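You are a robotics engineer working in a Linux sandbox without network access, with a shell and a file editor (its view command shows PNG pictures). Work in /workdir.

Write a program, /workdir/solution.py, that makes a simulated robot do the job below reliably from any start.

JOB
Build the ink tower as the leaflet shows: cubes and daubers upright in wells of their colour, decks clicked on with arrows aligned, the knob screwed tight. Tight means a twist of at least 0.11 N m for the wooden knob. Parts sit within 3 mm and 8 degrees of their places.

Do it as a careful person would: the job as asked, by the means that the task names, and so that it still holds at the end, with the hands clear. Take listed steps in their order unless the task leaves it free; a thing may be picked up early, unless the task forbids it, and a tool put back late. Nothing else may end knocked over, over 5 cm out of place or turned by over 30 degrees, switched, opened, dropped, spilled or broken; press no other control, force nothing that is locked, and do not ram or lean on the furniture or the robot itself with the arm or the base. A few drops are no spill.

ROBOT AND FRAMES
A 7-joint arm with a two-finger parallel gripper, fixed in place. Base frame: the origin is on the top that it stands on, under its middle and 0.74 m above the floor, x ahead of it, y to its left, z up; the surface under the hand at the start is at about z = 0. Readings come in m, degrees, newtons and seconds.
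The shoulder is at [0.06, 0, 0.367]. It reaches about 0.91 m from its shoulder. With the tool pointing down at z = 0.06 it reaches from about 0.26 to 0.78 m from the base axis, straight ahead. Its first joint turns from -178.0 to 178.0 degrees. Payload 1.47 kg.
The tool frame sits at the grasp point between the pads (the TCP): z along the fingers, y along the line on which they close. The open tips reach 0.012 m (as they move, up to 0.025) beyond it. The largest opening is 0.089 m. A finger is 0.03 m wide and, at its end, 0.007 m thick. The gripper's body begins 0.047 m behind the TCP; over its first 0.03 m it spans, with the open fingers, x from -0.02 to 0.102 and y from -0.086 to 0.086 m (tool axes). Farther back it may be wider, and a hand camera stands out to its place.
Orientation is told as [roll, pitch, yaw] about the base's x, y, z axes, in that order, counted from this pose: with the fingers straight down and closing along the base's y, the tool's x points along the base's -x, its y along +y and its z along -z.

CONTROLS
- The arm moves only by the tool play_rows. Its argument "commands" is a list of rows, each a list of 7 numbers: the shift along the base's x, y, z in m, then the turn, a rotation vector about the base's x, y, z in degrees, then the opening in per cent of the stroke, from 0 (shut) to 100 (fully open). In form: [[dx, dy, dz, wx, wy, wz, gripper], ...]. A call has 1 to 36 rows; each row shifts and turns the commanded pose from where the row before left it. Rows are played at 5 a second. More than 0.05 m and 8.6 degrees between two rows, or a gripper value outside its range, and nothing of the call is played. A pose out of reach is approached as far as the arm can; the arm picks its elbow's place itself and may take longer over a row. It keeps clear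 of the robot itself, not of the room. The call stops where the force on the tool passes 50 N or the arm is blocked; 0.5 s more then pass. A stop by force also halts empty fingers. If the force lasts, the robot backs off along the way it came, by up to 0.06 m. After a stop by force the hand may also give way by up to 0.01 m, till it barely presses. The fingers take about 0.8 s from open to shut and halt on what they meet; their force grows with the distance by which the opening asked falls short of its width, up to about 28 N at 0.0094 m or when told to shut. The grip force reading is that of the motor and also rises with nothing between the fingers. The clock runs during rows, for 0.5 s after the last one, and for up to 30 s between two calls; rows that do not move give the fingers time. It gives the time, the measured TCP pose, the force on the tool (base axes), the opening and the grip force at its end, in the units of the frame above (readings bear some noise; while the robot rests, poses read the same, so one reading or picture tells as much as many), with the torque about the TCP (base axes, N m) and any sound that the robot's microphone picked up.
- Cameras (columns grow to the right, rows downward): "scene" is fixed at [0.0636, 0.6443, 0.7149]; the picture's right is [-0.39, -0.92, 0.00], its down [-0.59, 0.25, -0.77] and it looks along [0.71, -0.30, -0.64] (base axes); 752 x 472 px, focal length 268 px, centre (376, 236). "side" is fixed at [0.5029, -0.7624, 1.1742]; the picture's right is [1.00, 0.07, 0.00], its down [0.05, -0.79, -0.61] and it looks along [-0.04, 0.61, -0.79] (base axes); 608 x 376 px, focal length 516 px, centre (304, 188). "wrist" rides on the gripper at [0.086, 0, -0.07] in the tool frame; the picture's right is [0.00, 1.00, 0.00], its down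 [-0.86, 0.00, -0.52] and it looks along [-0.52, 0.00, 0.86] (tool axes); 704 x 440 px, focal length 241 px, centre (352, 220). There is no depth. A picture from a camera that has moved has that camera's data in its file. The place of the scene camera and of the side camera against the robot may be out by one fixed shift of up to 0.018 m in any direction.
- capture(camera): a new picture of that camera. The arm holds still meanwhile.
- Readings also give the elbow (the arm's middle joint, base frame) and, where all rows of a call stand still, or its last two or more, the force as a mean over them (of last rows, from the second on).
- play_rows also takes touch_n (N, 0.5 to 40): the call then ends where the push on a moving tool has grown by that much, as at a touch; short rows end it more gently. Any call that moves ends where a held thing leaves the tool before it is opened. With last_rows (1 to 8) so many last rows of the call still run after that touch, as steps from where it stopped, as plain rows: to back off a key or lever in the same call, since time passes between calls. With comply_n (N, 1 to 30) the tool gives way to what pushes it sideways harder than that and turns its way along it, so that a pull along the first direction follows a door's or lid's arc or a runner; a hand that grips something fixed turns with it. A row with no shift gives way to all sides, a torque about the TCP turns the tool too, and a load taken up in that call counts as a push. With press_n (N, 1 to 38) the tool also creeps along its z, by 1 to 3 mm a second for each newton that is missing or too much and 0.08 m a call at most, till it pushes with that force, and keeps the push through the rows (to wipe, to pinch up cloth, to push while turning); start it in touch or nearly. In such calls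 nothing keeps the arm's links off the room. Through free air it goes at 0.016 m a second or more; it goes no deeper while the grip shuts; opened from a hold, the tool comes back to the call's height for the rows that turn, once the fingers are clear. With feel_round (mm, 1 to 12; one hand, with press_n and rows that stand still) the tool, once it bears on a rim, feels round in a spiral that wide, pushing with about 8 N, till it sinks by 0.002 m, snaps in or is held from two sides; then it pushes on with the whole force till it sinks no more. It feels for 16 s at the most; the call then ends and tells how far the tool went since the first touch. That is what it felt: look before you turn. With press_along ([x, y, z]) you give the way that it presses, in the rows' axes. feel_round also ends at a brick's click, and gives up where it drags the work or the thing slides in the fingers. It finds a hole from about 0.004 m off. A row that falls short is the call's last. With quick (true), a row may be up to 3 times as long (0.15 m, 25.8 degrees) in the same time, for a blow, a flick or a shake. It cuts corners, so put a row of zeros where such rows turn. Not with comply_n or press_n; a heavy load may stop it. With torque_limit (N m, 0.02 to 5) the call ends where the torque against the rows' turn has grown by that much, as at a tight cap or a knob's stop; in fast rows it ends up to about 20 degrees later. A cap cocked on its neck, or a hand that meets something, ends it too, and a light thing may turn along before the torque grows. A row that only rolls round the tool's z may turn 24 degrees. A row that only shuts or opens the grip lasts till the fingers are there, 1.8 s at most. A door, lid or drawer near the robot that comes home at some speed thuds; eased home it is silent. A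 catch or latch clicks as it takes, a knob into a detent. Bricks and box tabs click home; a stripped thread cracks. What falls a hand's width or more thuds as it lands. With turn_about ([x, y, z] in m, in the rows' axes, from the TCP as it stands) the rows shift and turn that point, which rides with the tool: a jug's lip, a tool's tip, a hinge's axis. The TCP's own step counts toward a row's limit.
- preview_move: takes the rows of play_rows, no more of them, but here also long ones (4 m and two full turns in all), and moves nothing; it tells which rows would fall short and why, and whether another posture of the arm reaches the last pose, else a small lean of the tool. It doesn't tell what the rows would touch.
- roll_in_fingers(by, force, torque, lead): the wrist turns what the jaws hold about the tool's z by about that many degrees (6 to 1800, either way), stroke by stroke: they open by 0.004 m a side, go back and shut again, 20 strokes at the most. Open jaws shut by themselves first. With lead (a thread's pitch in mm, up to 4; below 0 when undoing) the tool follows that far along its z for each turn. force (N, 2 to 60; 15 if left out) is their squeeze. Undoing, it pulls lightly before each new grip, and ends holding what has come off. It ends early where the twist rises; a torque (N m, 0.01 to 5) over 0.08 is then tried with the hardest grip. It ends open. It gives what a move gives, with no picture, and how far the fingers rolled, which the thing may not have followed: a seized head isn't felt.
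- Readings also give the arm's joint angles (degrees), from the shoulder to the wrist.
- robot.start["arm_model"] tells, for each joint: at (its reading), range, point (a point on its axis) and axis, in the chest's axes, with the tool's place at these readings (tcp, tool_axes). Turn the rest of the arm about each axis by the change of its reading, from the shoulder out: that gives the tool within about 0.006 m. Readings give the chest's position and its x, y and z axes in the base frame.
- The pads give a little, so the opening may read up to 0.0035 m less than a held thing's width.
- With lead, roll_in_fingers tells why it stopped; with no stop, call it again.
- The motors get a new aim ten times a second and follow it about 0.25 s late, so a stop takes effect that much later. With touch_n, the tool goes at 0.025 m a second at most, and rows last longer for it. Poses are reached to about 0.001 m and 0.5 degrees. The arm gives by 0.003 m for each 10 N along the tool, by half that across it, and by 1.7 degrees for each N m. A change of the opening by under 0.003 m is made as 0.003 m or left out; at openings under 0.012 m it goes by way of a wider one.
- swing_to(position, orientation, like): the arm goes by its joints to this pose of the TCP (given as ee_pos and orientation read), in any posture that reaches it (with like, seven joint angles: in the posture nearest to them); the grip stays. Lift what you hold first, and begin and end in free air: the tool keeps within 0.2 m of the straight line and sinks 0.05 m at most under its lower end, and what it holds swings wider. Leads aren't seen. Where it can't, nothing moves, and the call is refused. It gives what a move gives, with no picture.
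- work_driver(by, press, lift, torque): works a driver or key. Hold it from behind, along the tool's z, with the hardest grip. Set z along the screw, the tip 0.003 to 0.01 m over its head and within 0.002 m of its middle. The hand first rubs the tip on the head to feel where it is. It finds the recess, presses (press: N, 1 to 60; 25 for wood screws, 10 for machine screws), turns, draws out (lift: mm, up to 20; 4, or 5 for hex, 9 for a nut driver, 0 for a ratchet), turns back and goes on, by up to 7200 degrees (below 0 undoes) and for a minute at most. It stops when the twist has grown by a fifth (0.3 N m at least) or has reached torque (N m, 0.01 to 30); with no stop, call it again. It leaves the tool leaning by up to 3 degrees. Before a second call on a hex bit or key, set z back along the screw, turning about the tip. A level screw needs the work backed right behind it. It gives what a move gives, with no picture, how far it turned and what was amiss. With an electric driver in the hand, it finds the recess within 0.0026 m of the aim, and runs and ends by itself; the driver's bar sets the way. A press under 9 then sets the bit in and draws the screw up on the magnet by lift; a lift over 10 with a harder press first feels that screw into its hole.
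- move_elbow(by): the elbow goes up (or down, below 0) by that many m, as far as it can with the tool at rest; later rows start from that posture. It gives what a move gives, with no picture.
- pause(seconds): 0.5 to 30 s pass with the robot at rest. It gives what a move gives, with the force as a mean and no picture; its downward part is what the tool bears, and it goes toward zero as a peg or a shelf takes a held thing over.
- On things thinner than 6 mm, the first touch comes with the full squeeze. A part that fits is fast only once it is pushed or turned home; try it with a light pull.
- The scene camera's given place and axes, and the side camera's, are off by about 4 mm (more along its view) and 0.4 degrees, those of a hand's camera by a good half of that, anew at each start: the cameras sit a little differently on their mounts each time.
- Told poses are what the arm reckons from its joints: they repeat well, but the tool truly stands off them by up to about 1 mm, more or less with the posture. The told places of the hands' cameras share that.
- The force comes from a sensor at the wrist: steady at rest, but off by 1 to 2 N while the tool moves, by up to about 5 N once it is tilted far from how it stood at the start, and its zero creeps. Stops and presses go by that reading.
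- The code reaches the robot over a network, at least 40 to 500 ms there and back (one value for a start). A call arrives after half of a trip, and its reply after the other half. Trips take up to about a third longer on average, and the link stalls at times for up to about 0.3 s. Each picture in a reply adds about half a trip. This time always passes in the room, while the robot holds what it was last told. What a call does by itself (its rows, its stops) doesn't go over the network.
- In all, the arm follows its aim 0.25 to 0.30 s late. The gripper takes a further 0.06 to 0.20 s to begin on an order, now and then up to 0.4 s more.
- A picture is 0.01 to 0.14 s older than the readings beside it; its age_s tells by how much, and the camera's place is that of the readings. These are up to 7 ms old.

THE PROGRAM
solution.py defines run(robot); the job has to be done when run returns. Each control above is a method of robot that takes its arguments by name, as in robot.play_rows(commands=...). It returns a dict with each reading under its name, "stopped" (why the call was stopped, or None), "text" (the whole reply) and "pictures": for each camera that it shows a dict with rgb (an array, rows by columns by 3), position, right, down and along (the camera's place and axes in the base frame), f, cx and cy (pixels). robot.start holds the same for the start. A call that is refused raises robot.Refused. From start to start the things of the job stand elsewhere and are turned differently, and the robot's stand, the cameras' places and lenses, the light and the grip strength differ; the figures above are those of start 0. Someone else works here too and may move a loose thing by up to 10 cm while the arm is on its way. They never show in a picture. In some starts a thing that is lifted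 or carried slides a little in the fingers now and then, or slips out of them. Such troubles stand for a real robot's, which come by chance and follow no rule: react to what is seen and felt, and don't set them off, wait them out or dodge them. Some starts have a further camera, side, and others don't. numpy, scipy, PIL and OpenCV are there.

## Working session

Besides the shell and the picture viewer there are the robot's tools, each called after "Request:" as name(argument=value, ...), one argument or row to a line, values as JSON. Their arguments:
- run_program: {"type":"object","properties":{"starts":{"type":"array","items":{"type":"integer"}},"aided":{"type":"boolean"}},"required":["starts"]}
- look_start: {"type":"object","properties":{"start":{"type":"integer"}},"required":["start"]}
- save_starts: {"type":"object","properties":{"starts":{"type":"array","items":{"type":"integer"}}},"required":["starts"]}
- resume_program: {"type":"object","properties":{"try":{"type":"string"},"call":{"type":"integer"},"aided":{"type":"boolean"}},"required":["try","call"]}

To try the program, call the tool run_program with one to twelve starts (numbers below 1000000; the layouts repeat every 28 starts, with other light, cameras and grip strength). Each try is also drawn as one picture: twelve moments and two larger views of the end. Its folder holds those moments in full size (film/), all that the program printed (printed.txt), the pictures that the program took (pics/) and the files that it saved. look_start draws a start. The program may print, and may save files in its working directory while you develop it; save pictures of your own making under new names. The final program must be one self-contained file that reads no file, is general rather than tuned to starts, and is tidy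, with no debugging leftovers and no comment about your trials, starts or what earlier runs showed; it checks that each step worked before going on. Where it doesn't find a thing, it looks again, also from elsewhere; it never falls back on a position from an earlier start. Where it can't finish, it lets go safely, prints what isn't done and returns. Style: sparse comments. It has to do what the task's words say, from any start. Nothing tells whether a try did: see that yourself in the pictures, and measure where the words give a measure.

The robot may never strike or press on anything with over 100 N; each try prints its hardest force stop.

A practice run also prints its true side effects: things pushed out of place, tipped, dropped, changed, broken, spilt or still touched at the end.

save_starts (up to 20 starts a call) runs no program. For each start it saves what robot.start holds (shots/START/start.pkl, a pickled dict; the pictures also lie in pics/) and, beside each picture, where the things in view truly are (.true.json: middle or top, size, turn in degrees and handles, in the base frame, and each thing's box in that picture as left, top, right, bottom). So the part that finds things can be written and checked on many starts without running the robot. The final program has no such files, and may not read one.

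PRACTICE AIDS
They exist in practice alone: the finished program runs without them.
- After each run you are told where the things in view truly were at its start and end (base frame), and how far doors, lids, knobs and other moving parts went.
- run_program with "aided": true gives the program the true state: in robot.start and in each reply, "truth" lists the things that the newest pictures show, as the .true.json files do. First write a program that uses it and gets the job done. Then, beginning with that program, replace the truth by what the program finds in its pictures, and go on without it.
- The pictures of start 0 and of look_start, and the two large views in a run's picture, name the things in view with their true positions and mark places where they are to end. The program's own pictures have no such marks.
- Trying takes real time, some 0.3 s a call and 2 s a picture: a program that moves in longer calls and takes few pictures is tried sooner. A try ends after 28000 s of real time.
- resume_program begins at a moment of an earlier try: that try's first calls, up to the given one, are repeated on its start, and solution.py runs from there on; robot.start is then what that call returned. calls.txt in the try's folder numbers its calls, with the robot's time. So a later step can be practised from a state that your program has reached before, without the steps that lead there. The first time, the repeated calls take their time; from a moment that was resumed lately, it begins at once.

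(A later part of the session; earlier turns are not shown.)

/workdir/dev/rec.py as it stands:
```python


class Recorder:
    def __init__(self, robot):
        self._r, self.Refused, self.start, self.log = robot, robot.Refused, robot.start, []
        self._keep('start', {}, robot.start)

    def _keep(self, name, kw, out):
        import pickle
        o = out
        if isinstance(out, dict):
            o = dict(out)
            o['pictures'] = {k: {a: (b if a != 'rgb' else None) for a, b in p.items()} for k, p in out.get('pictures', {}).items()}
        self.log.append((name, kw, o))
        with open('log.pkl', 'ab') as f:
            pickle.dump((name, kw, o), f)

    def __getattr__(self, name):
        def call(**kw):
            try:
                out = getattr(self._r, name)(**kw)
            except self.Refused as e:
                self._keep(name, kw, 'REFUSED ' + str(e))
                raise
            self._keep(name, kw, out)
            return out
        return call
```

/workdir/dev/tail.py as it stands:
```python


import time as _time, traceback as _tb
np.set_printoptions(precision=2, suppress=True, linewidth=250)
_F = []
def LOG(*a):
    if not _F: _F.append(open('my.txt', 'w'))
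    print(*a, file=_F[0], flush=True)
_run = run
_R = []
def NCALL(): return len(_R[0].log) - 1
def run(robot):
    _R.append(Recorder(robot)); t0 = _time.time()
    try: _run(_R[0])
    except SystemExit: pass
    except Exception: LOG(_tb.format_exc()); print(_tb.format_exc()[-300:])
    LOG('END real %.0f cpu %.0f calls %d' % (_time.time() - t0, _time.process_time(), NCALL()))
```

```bash
cd /workdir; wc -l src/*.py dev/*.py; cat dev/build.sh; cat src/a_head.py src/b_arm.py
```

```text
    69 src/a_head.py
   110 src/b_arm.py
   150 src/c_models.py
   274 src/d_vision.py
   185 src/e_scene.py
   225 src/f_motion.py
   445 src/g_job.py
    91 dev/ba.py
    24 dev/col.py
    38 dev/dl.py
   101 dev/geo.py
    38 dev/p1.py
    20 dev/p2.py
    27 dev/rec.py
    13 dev/rect.py
    31 dev/rect2.py
    32 dev/t1.py
   119 dev/t2.py
    17 dev/tail.py
    29 dev/v1.py
    32 dev/v2.py
    23 dev/v3.py
    24 dev/v4.py
  2117 total
#!/bin/bash
# dev/build.sh dev|final [extra.py]
cd /workdir
if [ "$1" = final ]; then cat src/*.py | grep -v '#D$' > solution.py; else cat src/*.py dev/rec.py $2 dev/tail.py > solution.py; fi
python -c "import ast;ast.parse(open('solution.py').read())"; wc -l solution.py
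"""Builds the ink tower: cubes, decks, daubers and knob, in the leaflet's order.

Parts are found by matching solid models to the pictures, the hand camera is calibrated
on the tower base, and each step is checked by touch and by sight. Lengths are in metres.
"""
import copy
from collections import namedtuple

import cv2
import numpy as np
from scipy.spatial.transform import Rotation

MM = 0.001
UP = np.array([0.0, 0.0, 1.0])


class Trouble(Exception):
    """A step did not work out."""


# ---------------------------------------------------------------- poses

def turn(axis, degrees):
    """Rotation matrices about x (0), y (1) or z (2)."""
    a = np.radians(degrees)
    i, j = (axis + 1) % 3, (axis + 2) % 3
    rot = np.zeros(np.shape(a) + (3, 3))
    rot[..., axis, axis] = 1
    rot[..., i, i] = rot[..., j, j] = np.cos(a)
    rot[..., j, i] = np.sin(a)
    rot[..., i, j] = -np.sin(a)
    return rot


def pose(position=(0, 0, 0), rot=np.eye(3)):
    t = np.eye(4)
    t[:3, :3], t[:3, 3] = rot, position
    return t


def inverse(t):
    return pose(-t[:3, :3].T @ t[:3, 3], t[:3, :3].T)


def apply(t, points):
    return np.asarray(points) @ t[:3, :3].T + t[:3, 3]


def shifted(t, shift):
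    return pose(t[:3, 3] + shift, t[:3, :3])


def twist(v):
    """The pose of a shift and a rotation vector."""
    return pose(v[:3], Rotation.from_rotvec(v[3:]).as_matrix())


def heading(v):
    return np.degrees(np.arctan2(v[1], v[0]))


def wrap(degrees, period=360):
    return (degrees + period / 2) % period - period / 2


def norm(v):
    return np.linalg.norm(v, axis=-1)


# ---------------------------------------------------------------- arm and hand

DOWN = np.diag([-1.0, 1.0, -1.0])
SHOULDER = np.array([0.06, 0.0, 0.367])
UPPER_ARM = np.array([0.0525, 0.0, 0.293])
FOREARM = np.array([-0.0775, 0.0, 0.3425])
WRIST = np.array([-0.076, 0.0, 0.2468])
FLANGE = np.diag([-1.0, -1.0, 1.0])
JOINT_MIN = np.array([-175, -116, -175, -3, -175, -95, -175])
JOINT_MAX = np.array([175, 118, 175, 181, 175, 178, 175])
STROKE = 0.0889


def tool_pose(position, yaw, tilt=0.0):
    """Fingers down, leaning by tilt about the line on which they close."""
    return pose(position, turn(2, yaw) @ turn(1, tilt) @ DOWN)


def tip_reach(opening):
    return np.sqrt(0.055 ** 2 - (opening / 2 - 0.009) ** 2) - 0.030


def hand_spheres(opening):
    """Rows of x, y, z, radius in the tool frame."""
    tip, half = tip_reach(opening), opening / 2
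    balls = [(0, 0, -0.06, 0.02), (0, 0, -0.085, 0.028), (0, 0, -0.145, 0.04),
             (0.07, 0, -0.11, 0.013), (0.05, 0, -0.135, 0.013)]
    for s in (-1, 1):
        balls += [(0, s * 0.035, -0.062, 0.02), (0, s * 0.027, -0.088, 0.028),
                  (0, s * 0.01, -0.115, 0.038), (-0.035, s * 0.015, -0.1, 0.02),
                  (-0.035, s * 0.015, -0.125, 0.02), (0.09, s * 0.008, -0.08, 0.022),
                  (0, s * (half + 0.026), tip - 0.068, 0.016)]
        for x in (-0.008, 0.008):
            balls += [(x, s * (half + 0.011), tip - 0.046, 0.01)]
        for x in (-0.012, -0.004, 0.004, 0.012):
            balls += [(x, s * (half + r), tip - z, r) for z, r in
                      ((0.0035, 0.0035), (0.01, 0.0035), (0.019, 0.005), (0.028, 0.005))]
    return np.array(balls)


def arm_frames(q):
    """For postures in rows: the links' spheres, and the tool's rotations and places."""
    r3 = turn(2, q[:, 0]) @ turn(1, q[:, 1]) @ turn(2, q[:, 2])
    r4 = r3 @ turn(1, q[:, 3])
    r6 = r4 @ turn(2, q[:, 4]) @ turn(1, q[:, 5])
    elbow = SHOULDER + r3 @ UPPER_ARM
    wrist = elbow + r4 @ FOREARM
    links = [SHOULDER + r3 @ (0, 0, z) for z in (0.08, 0.16, 0.24)] + [elbow]
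    links += [elbow + r4 @ (-0.0775, 0, z) for z in (0.06, 0.13, 0.2, 0.27)] + [wrist]
    links += [wrist + r6 @ (-0.076, 0, z) for z in (-0.01, 0.055)]
    return np.stack(links, 1), r6 @ turn(2, q[:, 6]) @ FLANGE, wrist + r6 @ WRIST


LINK_RADII = np.array([0.06, 0.055, 0.055, 0.07, 0.05, 0.045, 0.045, 0.045, 0.055, 0.05, 0.045])


def postures(tool, last_joint=np.arange(-174.0, 175.0, 1.5)):
    """All joint angles that reach a tool pose, for these values of the last joint."""
    q7 = np.tile(last_joint, 2)
    side = np.repeat([1, -1], len(last_joint))
    r6 = tool[:3, :3] @ FLANGE @ turn(2, -q7)
    back = SHOULDER - tool[:3, 3] + r6 @ WRIST
    upper, fore = norm(UPPER_ARM), norm(FOREARM)
    bend = (norm(back) ** 2 - upper ** 2 - fore ** 2) / (2 * upper * fore)
    straight = heading(UPPER_ARM[[2, 0]]) - heading(FOREARM[[2, 0]])
    q4 = straight + np.degrees(np.arccos(np.clip(bend, -1, 1)))
    v4 = -(turn(1, -q4) @ UPPER_ARM + FOREARM)
    v6 = np.einsum('nji,nj->ni', r6, back)
    sine = -v6[:, 1] / v4[:, 0]
    cosine = side * np.sqrt(np.clip(1 - sine ** 2, 0, 1))
    q5 = np.degrees(np.arctan2(sine, cosine))
    q6 = wrap(np.degrees(np.arctan2(v4[:, 0] * cosine, v4[:, 2]) - np.arctan2(v6[:, 0], v6[:, 2])))
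    r3 = r6 @ turn(1, -q6) @ turn(2, -q5) @ turn(1, -q4)
    found = []
    for s in (1, -1):
        q1 = np.degrees(np.arctan2(s * r3[:, 1, 2], s * r3[:, 0, 2]))
        q2 = s * np.degrees(np.arccos(np.clip(r3[:, 2, 2], -1, 1)))
        q3 = np.degrees(np.arctan2(s * r3[:, 2, 1], -s * r3[:, 2, 0]))
        found.append(np.c_[q1, q2, q3, q4, q5, q6, q7][(abs(bend) < 1) & (abs(sine) < 1)])
    q = np.vstack(found)
    return q[((q > JOINT_MIN + 2) & (q < JOINT_MAX - 2)).all(1)]


def box_distance(points, low, high):
    d = np.maximum(np.subtract(low, points), np.subtract(points, high))
    return norm(np.maximum(d, 0)) + np.minimum(d.max(-1), 0)


def stand_distance(points):
    """Distance from the robot's own plate, foot and column."""
    plate = box_distance(points, (-0.22, -0.128, 0.066), (0.136, 0.222, 0.1))
    foot = np.hypot(np.maximum(norm(points[..., :2]) - 0.115, 0), np.maximum(points[..., 2] - 0.07, 0))
    column = box_distance(points, (0.06, 0, 0.1), SHOULDER) - 0.06
    return np.minimum(np.minimum(plate, foot), column)


def self_clearance(links, rot, tcp):
    """Clearance of postures from the robot itself."""
    head = np.array([(0, 0, -0.13), (0.09, 0, -0.08), (0, 0, -0.06)])
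    hand = tcp[:, None] + np.einsum('nij,kj->nki', rot, head)
    outer = np.concatenate([links[:, 6:], hand], 1)
    radii = np.r_[LINK_RADII[6:], 0.045, 0.025, 0.03]
    stand = (stand_distance(outer) - radii).min(1)
    upper = norm(outer[:, 1:, None] - links[:, None, :3]) - radii[1:, None] - LINK_RADII[:3]
    fore = norm(hand[:, :, None] - links[:, None, 5:8]) - radii[-3:, None] - LINK_RADII[5:8]
    mast = (norm(links[..., :2] - (-0.14, 0.15)) - 0.035 - LINK_RADII).min(1)
    behind = (links[..., 0] - LINK_RADII + 0.23).min(1)
    return np.min([stand, upper.min((1, 2)), fore.min((1, 2)), mast, behind], 0)
```

```bash
cd /workdir; cat src/c_models.py src/d_vision.py
```

```text
# ---------------------------------------------------------------- models of the parts

COLOURS = {
    'pink': (228, 150, 178), 'orange': (228, 165, 98), 'red': (222, 64, 60),
    'purple': (128, 72, 152), 'yellow': (236, 222, 80), 'green': (100, 165, 68),
    'teal': (48, 165, 165), 'blue': (72, 108, 192), 'wood': (228, 192, 130),
    'white': (224, 221, 215), 'grey': (160, 157, 155), 'black': (52, 48, 44),
    'table': (208, 192, 155)}
INKS = list(COLOURS)[:8]
CORNERS = np.array([(-1, -1), (1, -1), (1, 1), (-1, 1)])
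WELL_PITCH = 0.029


def rectangle(half_x, half_y=None, centre=(0, 0)):
    return CORNERS * (half_x, half_y or half_x) + np.array(centre)


def rounded(half, radius):
    a = np.radians(np.arange(4)[:, None] * 90 + (180, 225, 270))
    return (CORNERS[:, None] * (half - radius) + radius * np.stack([np.cos(a), np.sin(a)], -1)).reshape(-1, 2)


def circle(radius, centre=(0, 0), sides=20):
    a = np.arange(sides) * 2 * np.pi / sides
    return radius * (1 + 3.3 / sides ** 2) * np.c_[np.cos(a), np.sin(a)] + centre


class Solid:
    """A convex slab between two heights, perhaps tapered or with a hole; given in mm."""

    def __init__(self, outline, z0, z1, colour, hole=None, taper=1.0, pale=0.0, sharp=True):
        self.name = colour
        self.colour = np.multiply(COLOURS[colour], 1 - pale) + 255 * pale
        self.walls, points, tangents = [], [], []
        for ring in [outline] + ([] if hole is None else [hole]):
            low = np.c_[ring, np.full(len(ring), z0)] * MM
            high = np.c_[ring * taper, np.full(len(ring), z1)] * MM
            normals = np.cross(np.roll(low, -1, 0) - low, high - low)
            normals /= norm(normals)[:, None]
            self.walls.append(np.c_[normals, (normals * low).sum(1)])
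            lines = [(high, np.roll(high, -1, 0))]
            if z1 - z0 > 0.5:
                lines += [(low, np.roll(low, -1, 0)), (low, high)]
            for a, b in (pair for starts, ends in lines for pair in zip(starts, ends)):
                count = max(1, int(norm(b - a) / 0.002))
                points.append(a + (b - a) * ((np.arange(count) + 0.5) / count)[:, None])
                tangents.append(np.tile((b - a) / norm(b - a), (count, 1)))
        self.walls[0] = np.vstack([self.walls[0], (0, 0, 1, z1 * MM), (0, 0, -1, -z0 * MM)])
        points, tangents = np.vstack(points), np.vstack(tangents)
        self.low, self.high = points.min(0), points.max(0)
        self.edges = np.c_[points, tangents][:len(points) if sharp else 0]

    def moved(self, shift, sharp):
        twin = copy.copy(self)
        twin.walls = [np.c_[w[:, :3], w[:, 3] + w[:, :3] @ shift] for w in self.walls]
        twin.low, twin.high = self.low + shift, self.high + shift
        twin.edges = (self.edges + np.r_[shift, 0, 0, 0])[:None if sharp else 0]
        return twin

    def cast(self, origin, rays):
        """Where rays enter (inf if they miss), and the normals there."""
        spans = []
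        for planes in self.walls:
            slope = rays @ planes[:, :3].T
            t = (planes[:, 3] - planes[:, :3] @ origin) / np.where(slope == 0, 1e-12, slope)
            spans.append((np.where(slope < 0, t, -np.inf), np.where(slope < 0, np.inf, t)))
        enter, leave = spans[0][0].max(1), spans[0][1].min(1)
        normal = self.walls[0][spans[0][0].argmax(1), :3]
        if len(spans) > 1:
            wall = spans[1][1].min(1)
            hollow = (spans[1][0].max(1) < enter) & (enter < wall)
            enter = np.where(hollow, wall, enter)
            normal[hollow] = -self.walls[1][spans[1][1].argmin(1)[hollow], :3]
        return np.where((enter < leave) & (enter > 0), enter, np.inf), normal


class Model:
    def __init__(self, solids, inks=()):
        self.solids, self.inks = solids, inks
        self.edges = np.vstack([s.edges for s in solids])
        self.low = np.min([s.low for s in solids], 0)
        self.high = np.max([s.high for s in solids], 0)
        self.centre, self.radius = (self.low + self.high) / 2, norm(self.high - self.low) / 2

    def plus(self, other, shift):
        """This model with another on it; only the topmost deck's edges are kept for measuring."""
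        deck = len(other.inks) > 1
        solids = [s.moved(np.zeros(3), not deck) for s in self.solids]
        return Model(solids + [s.moved(shift, deck) for s in other.solids], other.inks if deck else self.inks)

    def distance(self, points):
        """A lower bound of the distance from the model."""
        return np.min([(points @ s.walls[0][:, :3].T - s.walls[0][:, 3]).max(-1) for s in self.solids], 0)


def cube_model(ink):
    return Model([Solid(rounded(15.8, 2.4), 0, 10.5, 'black'), Solid(rounded(16, 2.4), 10.5, 18.1, ink),
                  Solid(rounded(15.8, 2.4), 18.1, 20.8, 'black'),
                  Solid(rectangle(14.5), 20.8, 20.85, ink, sharp=False),
                  Solid(rectangle(13.5), 20.85, 20.9, 'white', sharp=False),
                  Solid(circle(13.15), 20.9, 20.95, ink, pale=0.1)], [ink])


def dauber_model(ink):
    return Model([Solid(circle(8.75), 0, 30.6, ink), Solid(circle(7.8), 30.6, 35.6, ink, pale=0.2),
                  Solid(circle(7.8), 35.6, 40, ink, taper=0.52, pale=0.2)], [ink])


def knob_model():
    return Model([Solid(circle(8.7), 0, 11, 'wood'), Solid(circle(9.5), 11, 14, 'wood', taper=15 / 9.5),
                  Solid(circle(15), 14, 25, 'wood'), Solid(circle(15), 25, 29, 'wood', taper=0.67)], ['wood'])


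def deck_model(inks, floor, post, top, round_wells=False):
    solids = [Solid(rounded(50.8, 4), floor - 5, floor, 'white'),
              Solid(np.array([(0, -49.5), (7.3, -34), (-7.3, -34)]), floor, floor + 0.2, 'black'),
              Solid(rectangle(8.8), floor, post, 'white')]
    if floor > 5:
        solids.append(Solid(rounded(60, 8), 0, floor - 5, 'grey', sharp=False))
    solids.append(Solid(circle(4), post, top, 'grey') if round_wells else Solid(rectangle(5, 3.5), post, top, 'white'))
    for ink, at in zip(inks, CORNERS * WELL_PITCH / MM):
        if round_wells:
            solids.append(Solid(circle(13, at), floor, floor + 9, ink, hole=circle(9.7, at)))
        else:
            solids.append(Solid(rectangle(19.45, None, at), floor, floor + 5.9, ink, hole=rectangle(16.7, None, at)))
    return Model(solids, inks)


def backdrop_model():
    """The leaflet and the wall behind it: x leads back from the leaflet's foot, y is up."""
    return Model([Solid(np.array([(0, 0), (200, 0), (200, 270), (140, 270)]), -212, 212, 'white', sharp=False),
                  Solid(rectangle(150, 500, (350, 500)), -1000, 1000, 'white', sharp=False)])


def stand_model():
    return Model([Solid(rectangle(178, 175, (-42, 47)), 66, 100, 'black', sharp=False),
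                  Solid(circle(112), 0, 66, 'black', sharp=False),
                  Solid(circle(62, (60, 0)), 100, 400, 'white', sharp=False)])


def hand_model(opening):
    """What the gripper hides from its camera, in the tool frame."""
    tip, half = tip_reach(opening) / MM, opening / MM / 2
    solids = [Solid(rectangle(26, 70), -120, -41, 'black')]
    for s in (-1, 1):
        solids += [Solid(rectangle(17.5, 6.5, (0, s * (half + 6.5))), tip - 45, tip + 2, 'black'),
                   Solid(rectangle(20, 24, (0, s * (half + 25))), tip - 80, tip - 33, 'black')]
    return Model(solids)


# ---------------------------------------------------------------- pictures

def features(rgb):
    """Two colour contrasts and a little of the brightness."""
    r, g, b = np.moveaxis(np.asarray(rgb, np.float32), -1, 0)
    total = r + g + b + 90
    return np.stack([1.6 * (r - g) / total, (r + g - 2 * b) / (2 * total), 0.14 * np.log(total)], -1)


def hue_of(rgb):
    r, g, b = np.moveaxis(np.asarray(rgb, float), -1, 0)
    return np.degrees(np.arctan2(3 ** 0.5 * (g - b), 2 * r - g - b))


def chroma(rgb):
    return (rgb - np.mean(rgb, -1, keepdims=True)) / (np.max(rgb, -1, keepdims=True) + 5)


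def blur(image, sigma):
    return cv2.GaussianBlur(image, (0, 0), sigma)


def sample(image, pixels):
    at = (pixels - 0.5).astype(np.float32)
    return cv2.remap(image, at[..., 0], at[..., 1], cv2.INTER_LINEAR, borderMode=cv2.BORDER_REPLICATE)


class View:
    """A picture with its camera's pose, its lighting, and what the robot hides in it."""

    def __init__(self, picture, correction=np.eye(4), tool=None, opening=STROKE):
        axes = np.c_[picture['right'], picture['down'], picture['along']]
        self.told = pose(picture['position'], Rotation.from_matrix(axes).as_matrix())
        self.camera = self.told @ correction
        self.f, self.centre = picture['f'], np.array([picture['cx'], picture['cy']])
        self.rgb = picture['rgb'].astype(np.float32)
        self.size = np.array(self.rgb.shape[1::-1])
        self.hand = [] if tool is None else [(hand_model(opening), tool)]
        self.measure_light()

    def measure_light(self):
        """The table top is the reference for colour and brightness."""
        small = cv2.resize(self.rgb, tuple(self.size // 4), interpolation=cv2.INTER_AREA)
        pixels = np.stack(np.meshgrid(*(np.arange(n) * 4 + 2.0 for n in self.size // 4)), -1)
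        near = norm(self.ground(pixels)[..., :2] - (0.2, 0)) < 0.8
        value, hue = small.max(-1), hue_of(small)
        vivid = 1 - small.min(-1) / (value + 1)
        tan = near & (hue > 22) & (hue < 68) & (vivid > 0.13) & (vivid < 0.52) & (value > 80)
        if tan.sum() < 100:
            tan = value >= np.median(value)
        unclipped = tan & (value < 250)
        typical = np.median(small[unclipped if unclipped.sum() > 200 else tan], 0)
        balance = typical / COLOURS['table']
        self.balance = balance / balance.mean()
        off = norm((features(small) - features(typical))[..., :2])
        weight = np.float32(tan & (off < np.where(value < 250, 0.035, 0.07)))[..., None] + 1e-9
        local = blur(small * weight, 5) + 0.02 * blur(small * weight, 20) + 1e-4 * typical
        local /= (blur(weight, 5) + 0.02 * blur(weight, 20) + 1e-4)[..., None]
        self.table = cv2.resize(local.astype(np.float32), tuple(self.size))
        self.contrast = features(self.rgb) - features(self.table)
        hidden = self.cast([], pixels.reshape(-1, 2))[2].reshape(value.shape) == 'hand'
        self.free = cv2.resize((~hidden).astype(np.float32), tuple(self.size))

    def lit(self, colours, pixel):
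        """How model colours should look near a pixel."""
        table = sample(self.table, np.reshape(pixel, (1, 1, 2)))[0, 0]
        gain = self.balance * table[2] / self.balance[2] / COLOURS['table'][2]
        return np.minimum(np.asarray(colours) * gain, 255), table

    def project(self, points):
        c = apply(inverse(self.camera), points)
        return c[..., :2] / np.maximum(c[..., 2:], 1e-3) * self.f + self.centre, c[..., 2]

    def rays(self, pixels):
        flat = (pixels - self.centre) / self.f
        return flat @ self.camera[:3, :2].T + self.camera[:3, 2]

    def ground(self, pixels, height=0.0):
        rays = self.rays(pixels)
        return self.camera[:3, 3] + rays * (height - self.camera[2, 3]) / np.minimum(rays[..., 2:], -1e-3)

    def inside(self, pixels, margin=0):
        return ((pixels > margin) & (pixels < self.size - margin)).all(-1)

    def cast(self, bodies, pixels):
        """Depth, colour, colour name and body number of what lies at these pixels."""
        rays = self.rays(pixels)
        unit = rays / norm(rays)[:, None]
        depth, colour = np.full(len(rays), np.inf), np.tile(np.float32(COLOURS['table']), (len(rays), 1))
        name, owner = np.full(len(rays), 'table', 'U6'), np.full(len(rays), -1)
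        for k, (model, t) in enumerate(bodies + self.hand):
            towards = apply(t, model.centre) - self.camera[:3, 3]
            near = np.flatnonzero(towards @ towards - (unit @ towards) ** 2 < model.radius ** 2)
            if not len(near):
                continue
            origin, local = apply(inverse(t), self.camera[:3, 3]), rays[near] @ t[:3, :3]
            for solid in model.solids:
                enter, normal = solid.cast(origin, local)
                first = enter < depth[near]
                i = near[first]
                depth[i], owner[i], name[i] = enter[first], k, solid.name if k < len(bodies) else 'hand'
                colour[i] = solid.colour * (0.7 + 0.3 * normal[first] @ t[2, :3])[:, None]
        return depth, colour, name, owner

    def sees(self, model, t):
        """The share of a body's corners that lie in the open part of the picture."""
        box = np.where(np.indices((2, 2, 2)).reshape(3, -1).T, model.high, model.low)
        pixels, depth = self.project(apply(t, box))
        return np.mean((depth > 0.03) * self.inside(pixels) * sample(self.free, pixels[None])[0])

    def seeds(self, model, others, count):
        """Places on the table where the picture shows the model's colours."""
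        grid = np.stack(np.meshgrid(*(np.arange(n) * 2 + 1.0 for n in self.size // 2)), -1)
        rgb = cv2.resize(self.rgb, tuple(self.size // 2), interpolation=cv2.INTER_AREA) / self.balance
        hue, vivid = hue_of(rgb), (rgb.max(-1) - rgb.min(-1)) / (rgb.max(-1) + 30)
        differs = np.minimum(norm(sample(self.contrast, grid)[..., :2]) / 0.07, 1) ** 2
        deck = len(model.inks) > 1
        height = model.solids[-1].high[2] if deck else 0.017
        scale = model.radius * self.f / max(self.camera[2, 3] - height, 0.1) / 2
        points = self.ground(grid, height)
        level = sample(self.free, grid) * (norm(points[..., :2] - SHOULDER[:2]) < 1)
        for ink in model.inks:
            width = 10 if ink in ('wood', 'orange', 'yellow') else 22
            like = np.exp(-(wrap(hue - hue_of(COLOURS[ink])) / width) ** 2) * np.minimum(vivid / 0.25, 1) * differs
            level *= blur(np.float32(like), max(0.8, scale * (0.4 if deck else 0.2))) ** (1 / len(model.inks))
        span = 2 * int(max(2, scale * 0.4)) + 1
        peaks = (level >= cv2.dilate(level, np.ones((span, span)))) & (level > (0.003 if deck else 0.08))
        order = np.argsort(-level[peaks])
        unclaimed = self.cast(others, grid[peaks][order])[3] < 0
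        return points[peaks][order][unclaimed][:count]

    def paleness(self, points):
        """1 where the picture is white at these points, -1 where it shows bare table."""
        pixels, depth = self.project(points)
        seen = (depth > 0.05) * self.inside(pixels, 2) * (sample(self.free, pixels) > 0.99)
        rgb, contrast = sample(self.rgb, pixels) / self.balance, sample(self.contrast, pixels)
        white = (rgb.min(-1) > 0.86 * rgb.max(-1)) & (contrast[..., 2] > -0.08)
        return seen * np.where(white, 1.0, -1.0 * (norm(contrast[..., :2]) < 0.03))

    def match(self, model, poses, reach=0.0, others=()):
        """The best of these poses, each slid over the picture by up to reach, with its score."""
        middle, depth = self.project(apply(poses[0], model.centre))
        if depth < 0.03 or not self.inside(middle, -20):
            return None, poses[0]
        size = model.radius * self.f / depth * norm(self.rays(middle)) ** 0.7
        step = max(1.0, size / (26 if len(model.inks) > 1 else 14))
        half, slide = int(size / step * 1.1) + 2, int(np.ceil(reach * self.f / depth / step))
        offsets = np.arange(-half - slide, half + slide + 1) * step
        grid = middle + np.stack(np.meshgrid(offsets, offsets), -1)
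        inner = grid[slide:slide + 2 * half + 1, slide:slide + 2 * half + 1]
        valid = self.inside(grid) * np.float32(self.cast(list(others), grid.reshape(-1, 2))[0] > depth - model.radius * 0.5).reshape(grid.shape[:2])
        soft = 1.3 if len(poses) > 1 and len(model.inks) > 1 else 0.8
        seen = blur(sample(blur(self.contrast, 0.4 * step), grid) * valid[..., None], soft * 0.8)
        best = None, poses[0]
        for t in poses:
            _, colour, _, owner = self.cast([(model, t)] + list(others), inner.reshape(-1, 2))
            mine = (owner == 0).reshape(inner.shape[:2])
            colour, table = self.lit(colour, middle)
            drawn = blur(np.float32((features(colour) - features(table)).reshape(*mine.shape, 3) * mine[..., None]), soft)
            area = cv2.dilate(np.float32(mine), np.ones((5, 5))) * np.float32(owner <= 0).reshape(mine.shape)
            energy = (drawn ** 2).sum(-1) * area
            shown = cv2.matchTemplate(valid, energy, cv2.TM_CCORR)
            both = cv2.matchTemplate(seen, drawn * area[..., None], cv2.TM_CCORR)
            score = 2 * both / (shown + cv2.matchTemplate((seen ** 2).sum(-1), area, cv2.TM_CCORR) + 1e-6)
            score[shown <= 0.4 * energy.sum()] = -1
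            row, col = np.unravel_index(score.argmax(), score.shape)
            if score[row, col] > (-1 if best[0] is None else best[0]):
                centre = apply(t, model.centre)
                moved = self.ground(middle + step * np.array([col - slide, row - slide]), centre[2])
                best = float(score[row, col]), shifted(t, moved - centre if slide else 0)
        return best

    def ink_at(self, model, t, others, choices):
        """Which of these inks a one-coloured part shows."""
        middle, depth = self.project(apply(t, model.centre))
        offsets = np.linspace(-1, 1, 31) * model.radius * self.f / depth
        grid = (middle + np.stack(np.meshgrid(offsets, offsets), -1)).reshape(-1, 2)
        _, _, name, owner = self.cast([(model, t)] + list(others), grid)
        grid = grid[(owner == 0) & (name == model.inks[0]) & self.inside(grid)]
        if len(grid) < 5:
            return None
        rgb = sample(self.rgb, grid[None])[0] / self.balance
        apart = norm(chroma(rgb) - chroma(COLOURS['table']))
        seen = rgb[apart >= np.median(apart)].mean(0)
        return min(choices, key=lambda ink: abs(wrap(hue_of(seen) - hue_of(COLOURS[ink]))) / 80
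                   + abs(norm(chroma(seen)) - norm(chroma(COLOURS[ink]))))

    def outline(self, model, t, others):
        """Edge points of a model that should show, their normals and colour steps."""
        points = apply(t, model.edges[:, :3])
        pixels, depth = self.project(points)
        along = self.project(points + 1e-4 * model.edges[:, 3:] @ t[:3, :3].T)[0] - pixels
        normal = along[:, ::-1] * (-1, 1) / (norm(along)[:, None] + 1e-9)
        bodies = [(model, t)] + list(others)
        i = np.flatnonzero(self.inside(pixels, 5) & (depth > 0.02))
        i = i[self.cast(bodies, pixels[i])[0] > depth[i] - 0.0007]
        sides = [self.cast(bodies, pixels[i] + s * normal[i]) for s in (-1.2, -0.15, 0.15, 1.2)]
        step = sides[3][1] - sides[0][1]
        keep = (sides[1][2] != sides[2][2]) & (sides[0][2] == sides[1][2]) & (sides[2][2] == sides[3][2])
        keep &= (sides[0][2] != 'hand') & (sides[3][2] != 'hand') & (norm(step) > 25)
        return model.edges[i[keep], :3], normal[i[keep]], step[keep]

    def find_edges(self, points, normal, step, reach):
        """The pixels near these points where the picture makes such a step, and which were found."""
        pixels = self.project(points)[0]
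        offsets = np.arange(-reach - 1, reach + 1.01, 0.25)
        profile = sample(self.rgb, pixels[:, None] + normal[:, None] * offsets[:, None]) / self.balance
        wanted = step - 0.7 * step.mean(1, keepdims=True)
        level = np.einsum('nsc,nc->ns', profile, wanted) / (step * wanted).sum(1, keepdims=True)
        rise = level[:, 6:] - level[:, :-6]
        k = rise[:, 1:-1].argmax(1) + 1
        before, peak, after = (rise[np.arange(len(k)), k + d] for d in (-1, 0, 1))
        found = (peak >= before) & (peak >= after) & (peak > 0.2)
        shift = offsets[3:-3][k] + 0.125 * (before - after) / np.minimum(before - 2 * peak + after, -1e-6)
        return pixels + normal * (shift * found)[:, None], found

    def residuals(self, points, normal, target):
        """Pixel errors across the edges, and their gradients with the points."""
        pixels, depth = self.project(points)
        slope = np.c_[normal * self.f, -(normal * (pixels - self.centre)).sum(1)] / depth[:, None]
        return ((target - pixels) * normal).sum(1), slope @ self.camera[:3, :3].T

    def fit(self, model, guess, spread, others=(), axes=np.eye(3), reaches=(4, 3, 2, 1.5)):
        """Refine a pose; spread is its freedom in mm and degrees along and about the axes."""
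        spread = np.maximum(np.r_[np.multiply(spread[:3], MM), np.radians(spread[3:])], 1e-7)
        pivot = pose(apply(guess, model.centre), axes)
        t, v, share = guess, np.zeros(6), 0.0
        for reach in reaches:
            local, normal, step = self.outline(model, t, others)
            if len(local) < 10:
                return t, 0.0
            target, found = self.find_edges(apply(t, local), normal, step, reach)
            for _ in range(4):
                points = apply(t, local)
                error, slope = self.residuals(points, normal, target)
                jac = np.c_[slope @ axes, np.cross(points - apply(t, model.centre), slope) @ axes]
                weight = found / (1 + (error / (0.3 * reach)) ** 2)
                v += np.linalg.solve(jac.T * weight @ jac + np.diag(spread ** -2.0),
                                     jac.T @ (weight * error) - v / spread ** 2)
                t = pivot @ twist(v) @ inverse(pivot) @ guess
            share = np.mean(found & (abs(error) < 0.9))
        return t, share


def calibrate(views, model, t):
    """The hand camera's offset from its told pose, from several views of the tower base."""
    offset, drift = np.zeros(6), np.zeros((len(views), 3))
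    spread = np.r_[0.003, 0.003, 0.006, np.radians([0.4] * 3), 1, 1, 1, [0.0002] * drift.size]
    for reach in (5, 4, 3, 2, 1.5, 1.5):
        rows, errors = [], []
        for k, view in enumerate(views):
            view.camera = shifted(view.told @ twist(offset), drift[k])
            local, normal, step = view.outline(model, t, [])
            if len(local) < 10:
                continue
            points = apply(t, local)
            target, found = view.find_edges(points, normal, step, reach)
            error, slope = view.residuals(points, normal, target)
            axes, eye = view.camera[:3, :3], view.camera[:3, 3]
            jac = np.zeros((len(points), len(spread)))
            jac[:, :9] = np.c_[-slope @ axes, -np.cross(points - eye, slope) @ axes,
                               slope[:, :2], np.cross(points - t[:3, 3], slope)[:, 2]]
            jac[:, 9 + 3 * k:12 + 3 * k] = -slope
            weight = found / np.sqrt(1 + (error / (0.4 * reach)) ** 2)
            rows.append(jac * weight[:, None])
            errors.append(error * weight)
        rows.append(np.diag(1 / spread))
        errors.append(-np.r_[offset, 0, 0, 0, drift.ravel()] / spread)
        v = np.linalg.lstsq(np.vstack(rows), np.concatenate(errors), rcond=None)[0]
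        offset, drift = offset + v[:6], drift + v[9:].reshape(-1, 3)
        t = pose(t[:3, 3] + (v[6], v[7], 0), turn(2, np.degrees(v[8])) @ t[:3, :3])
    return twist(offset), t
```

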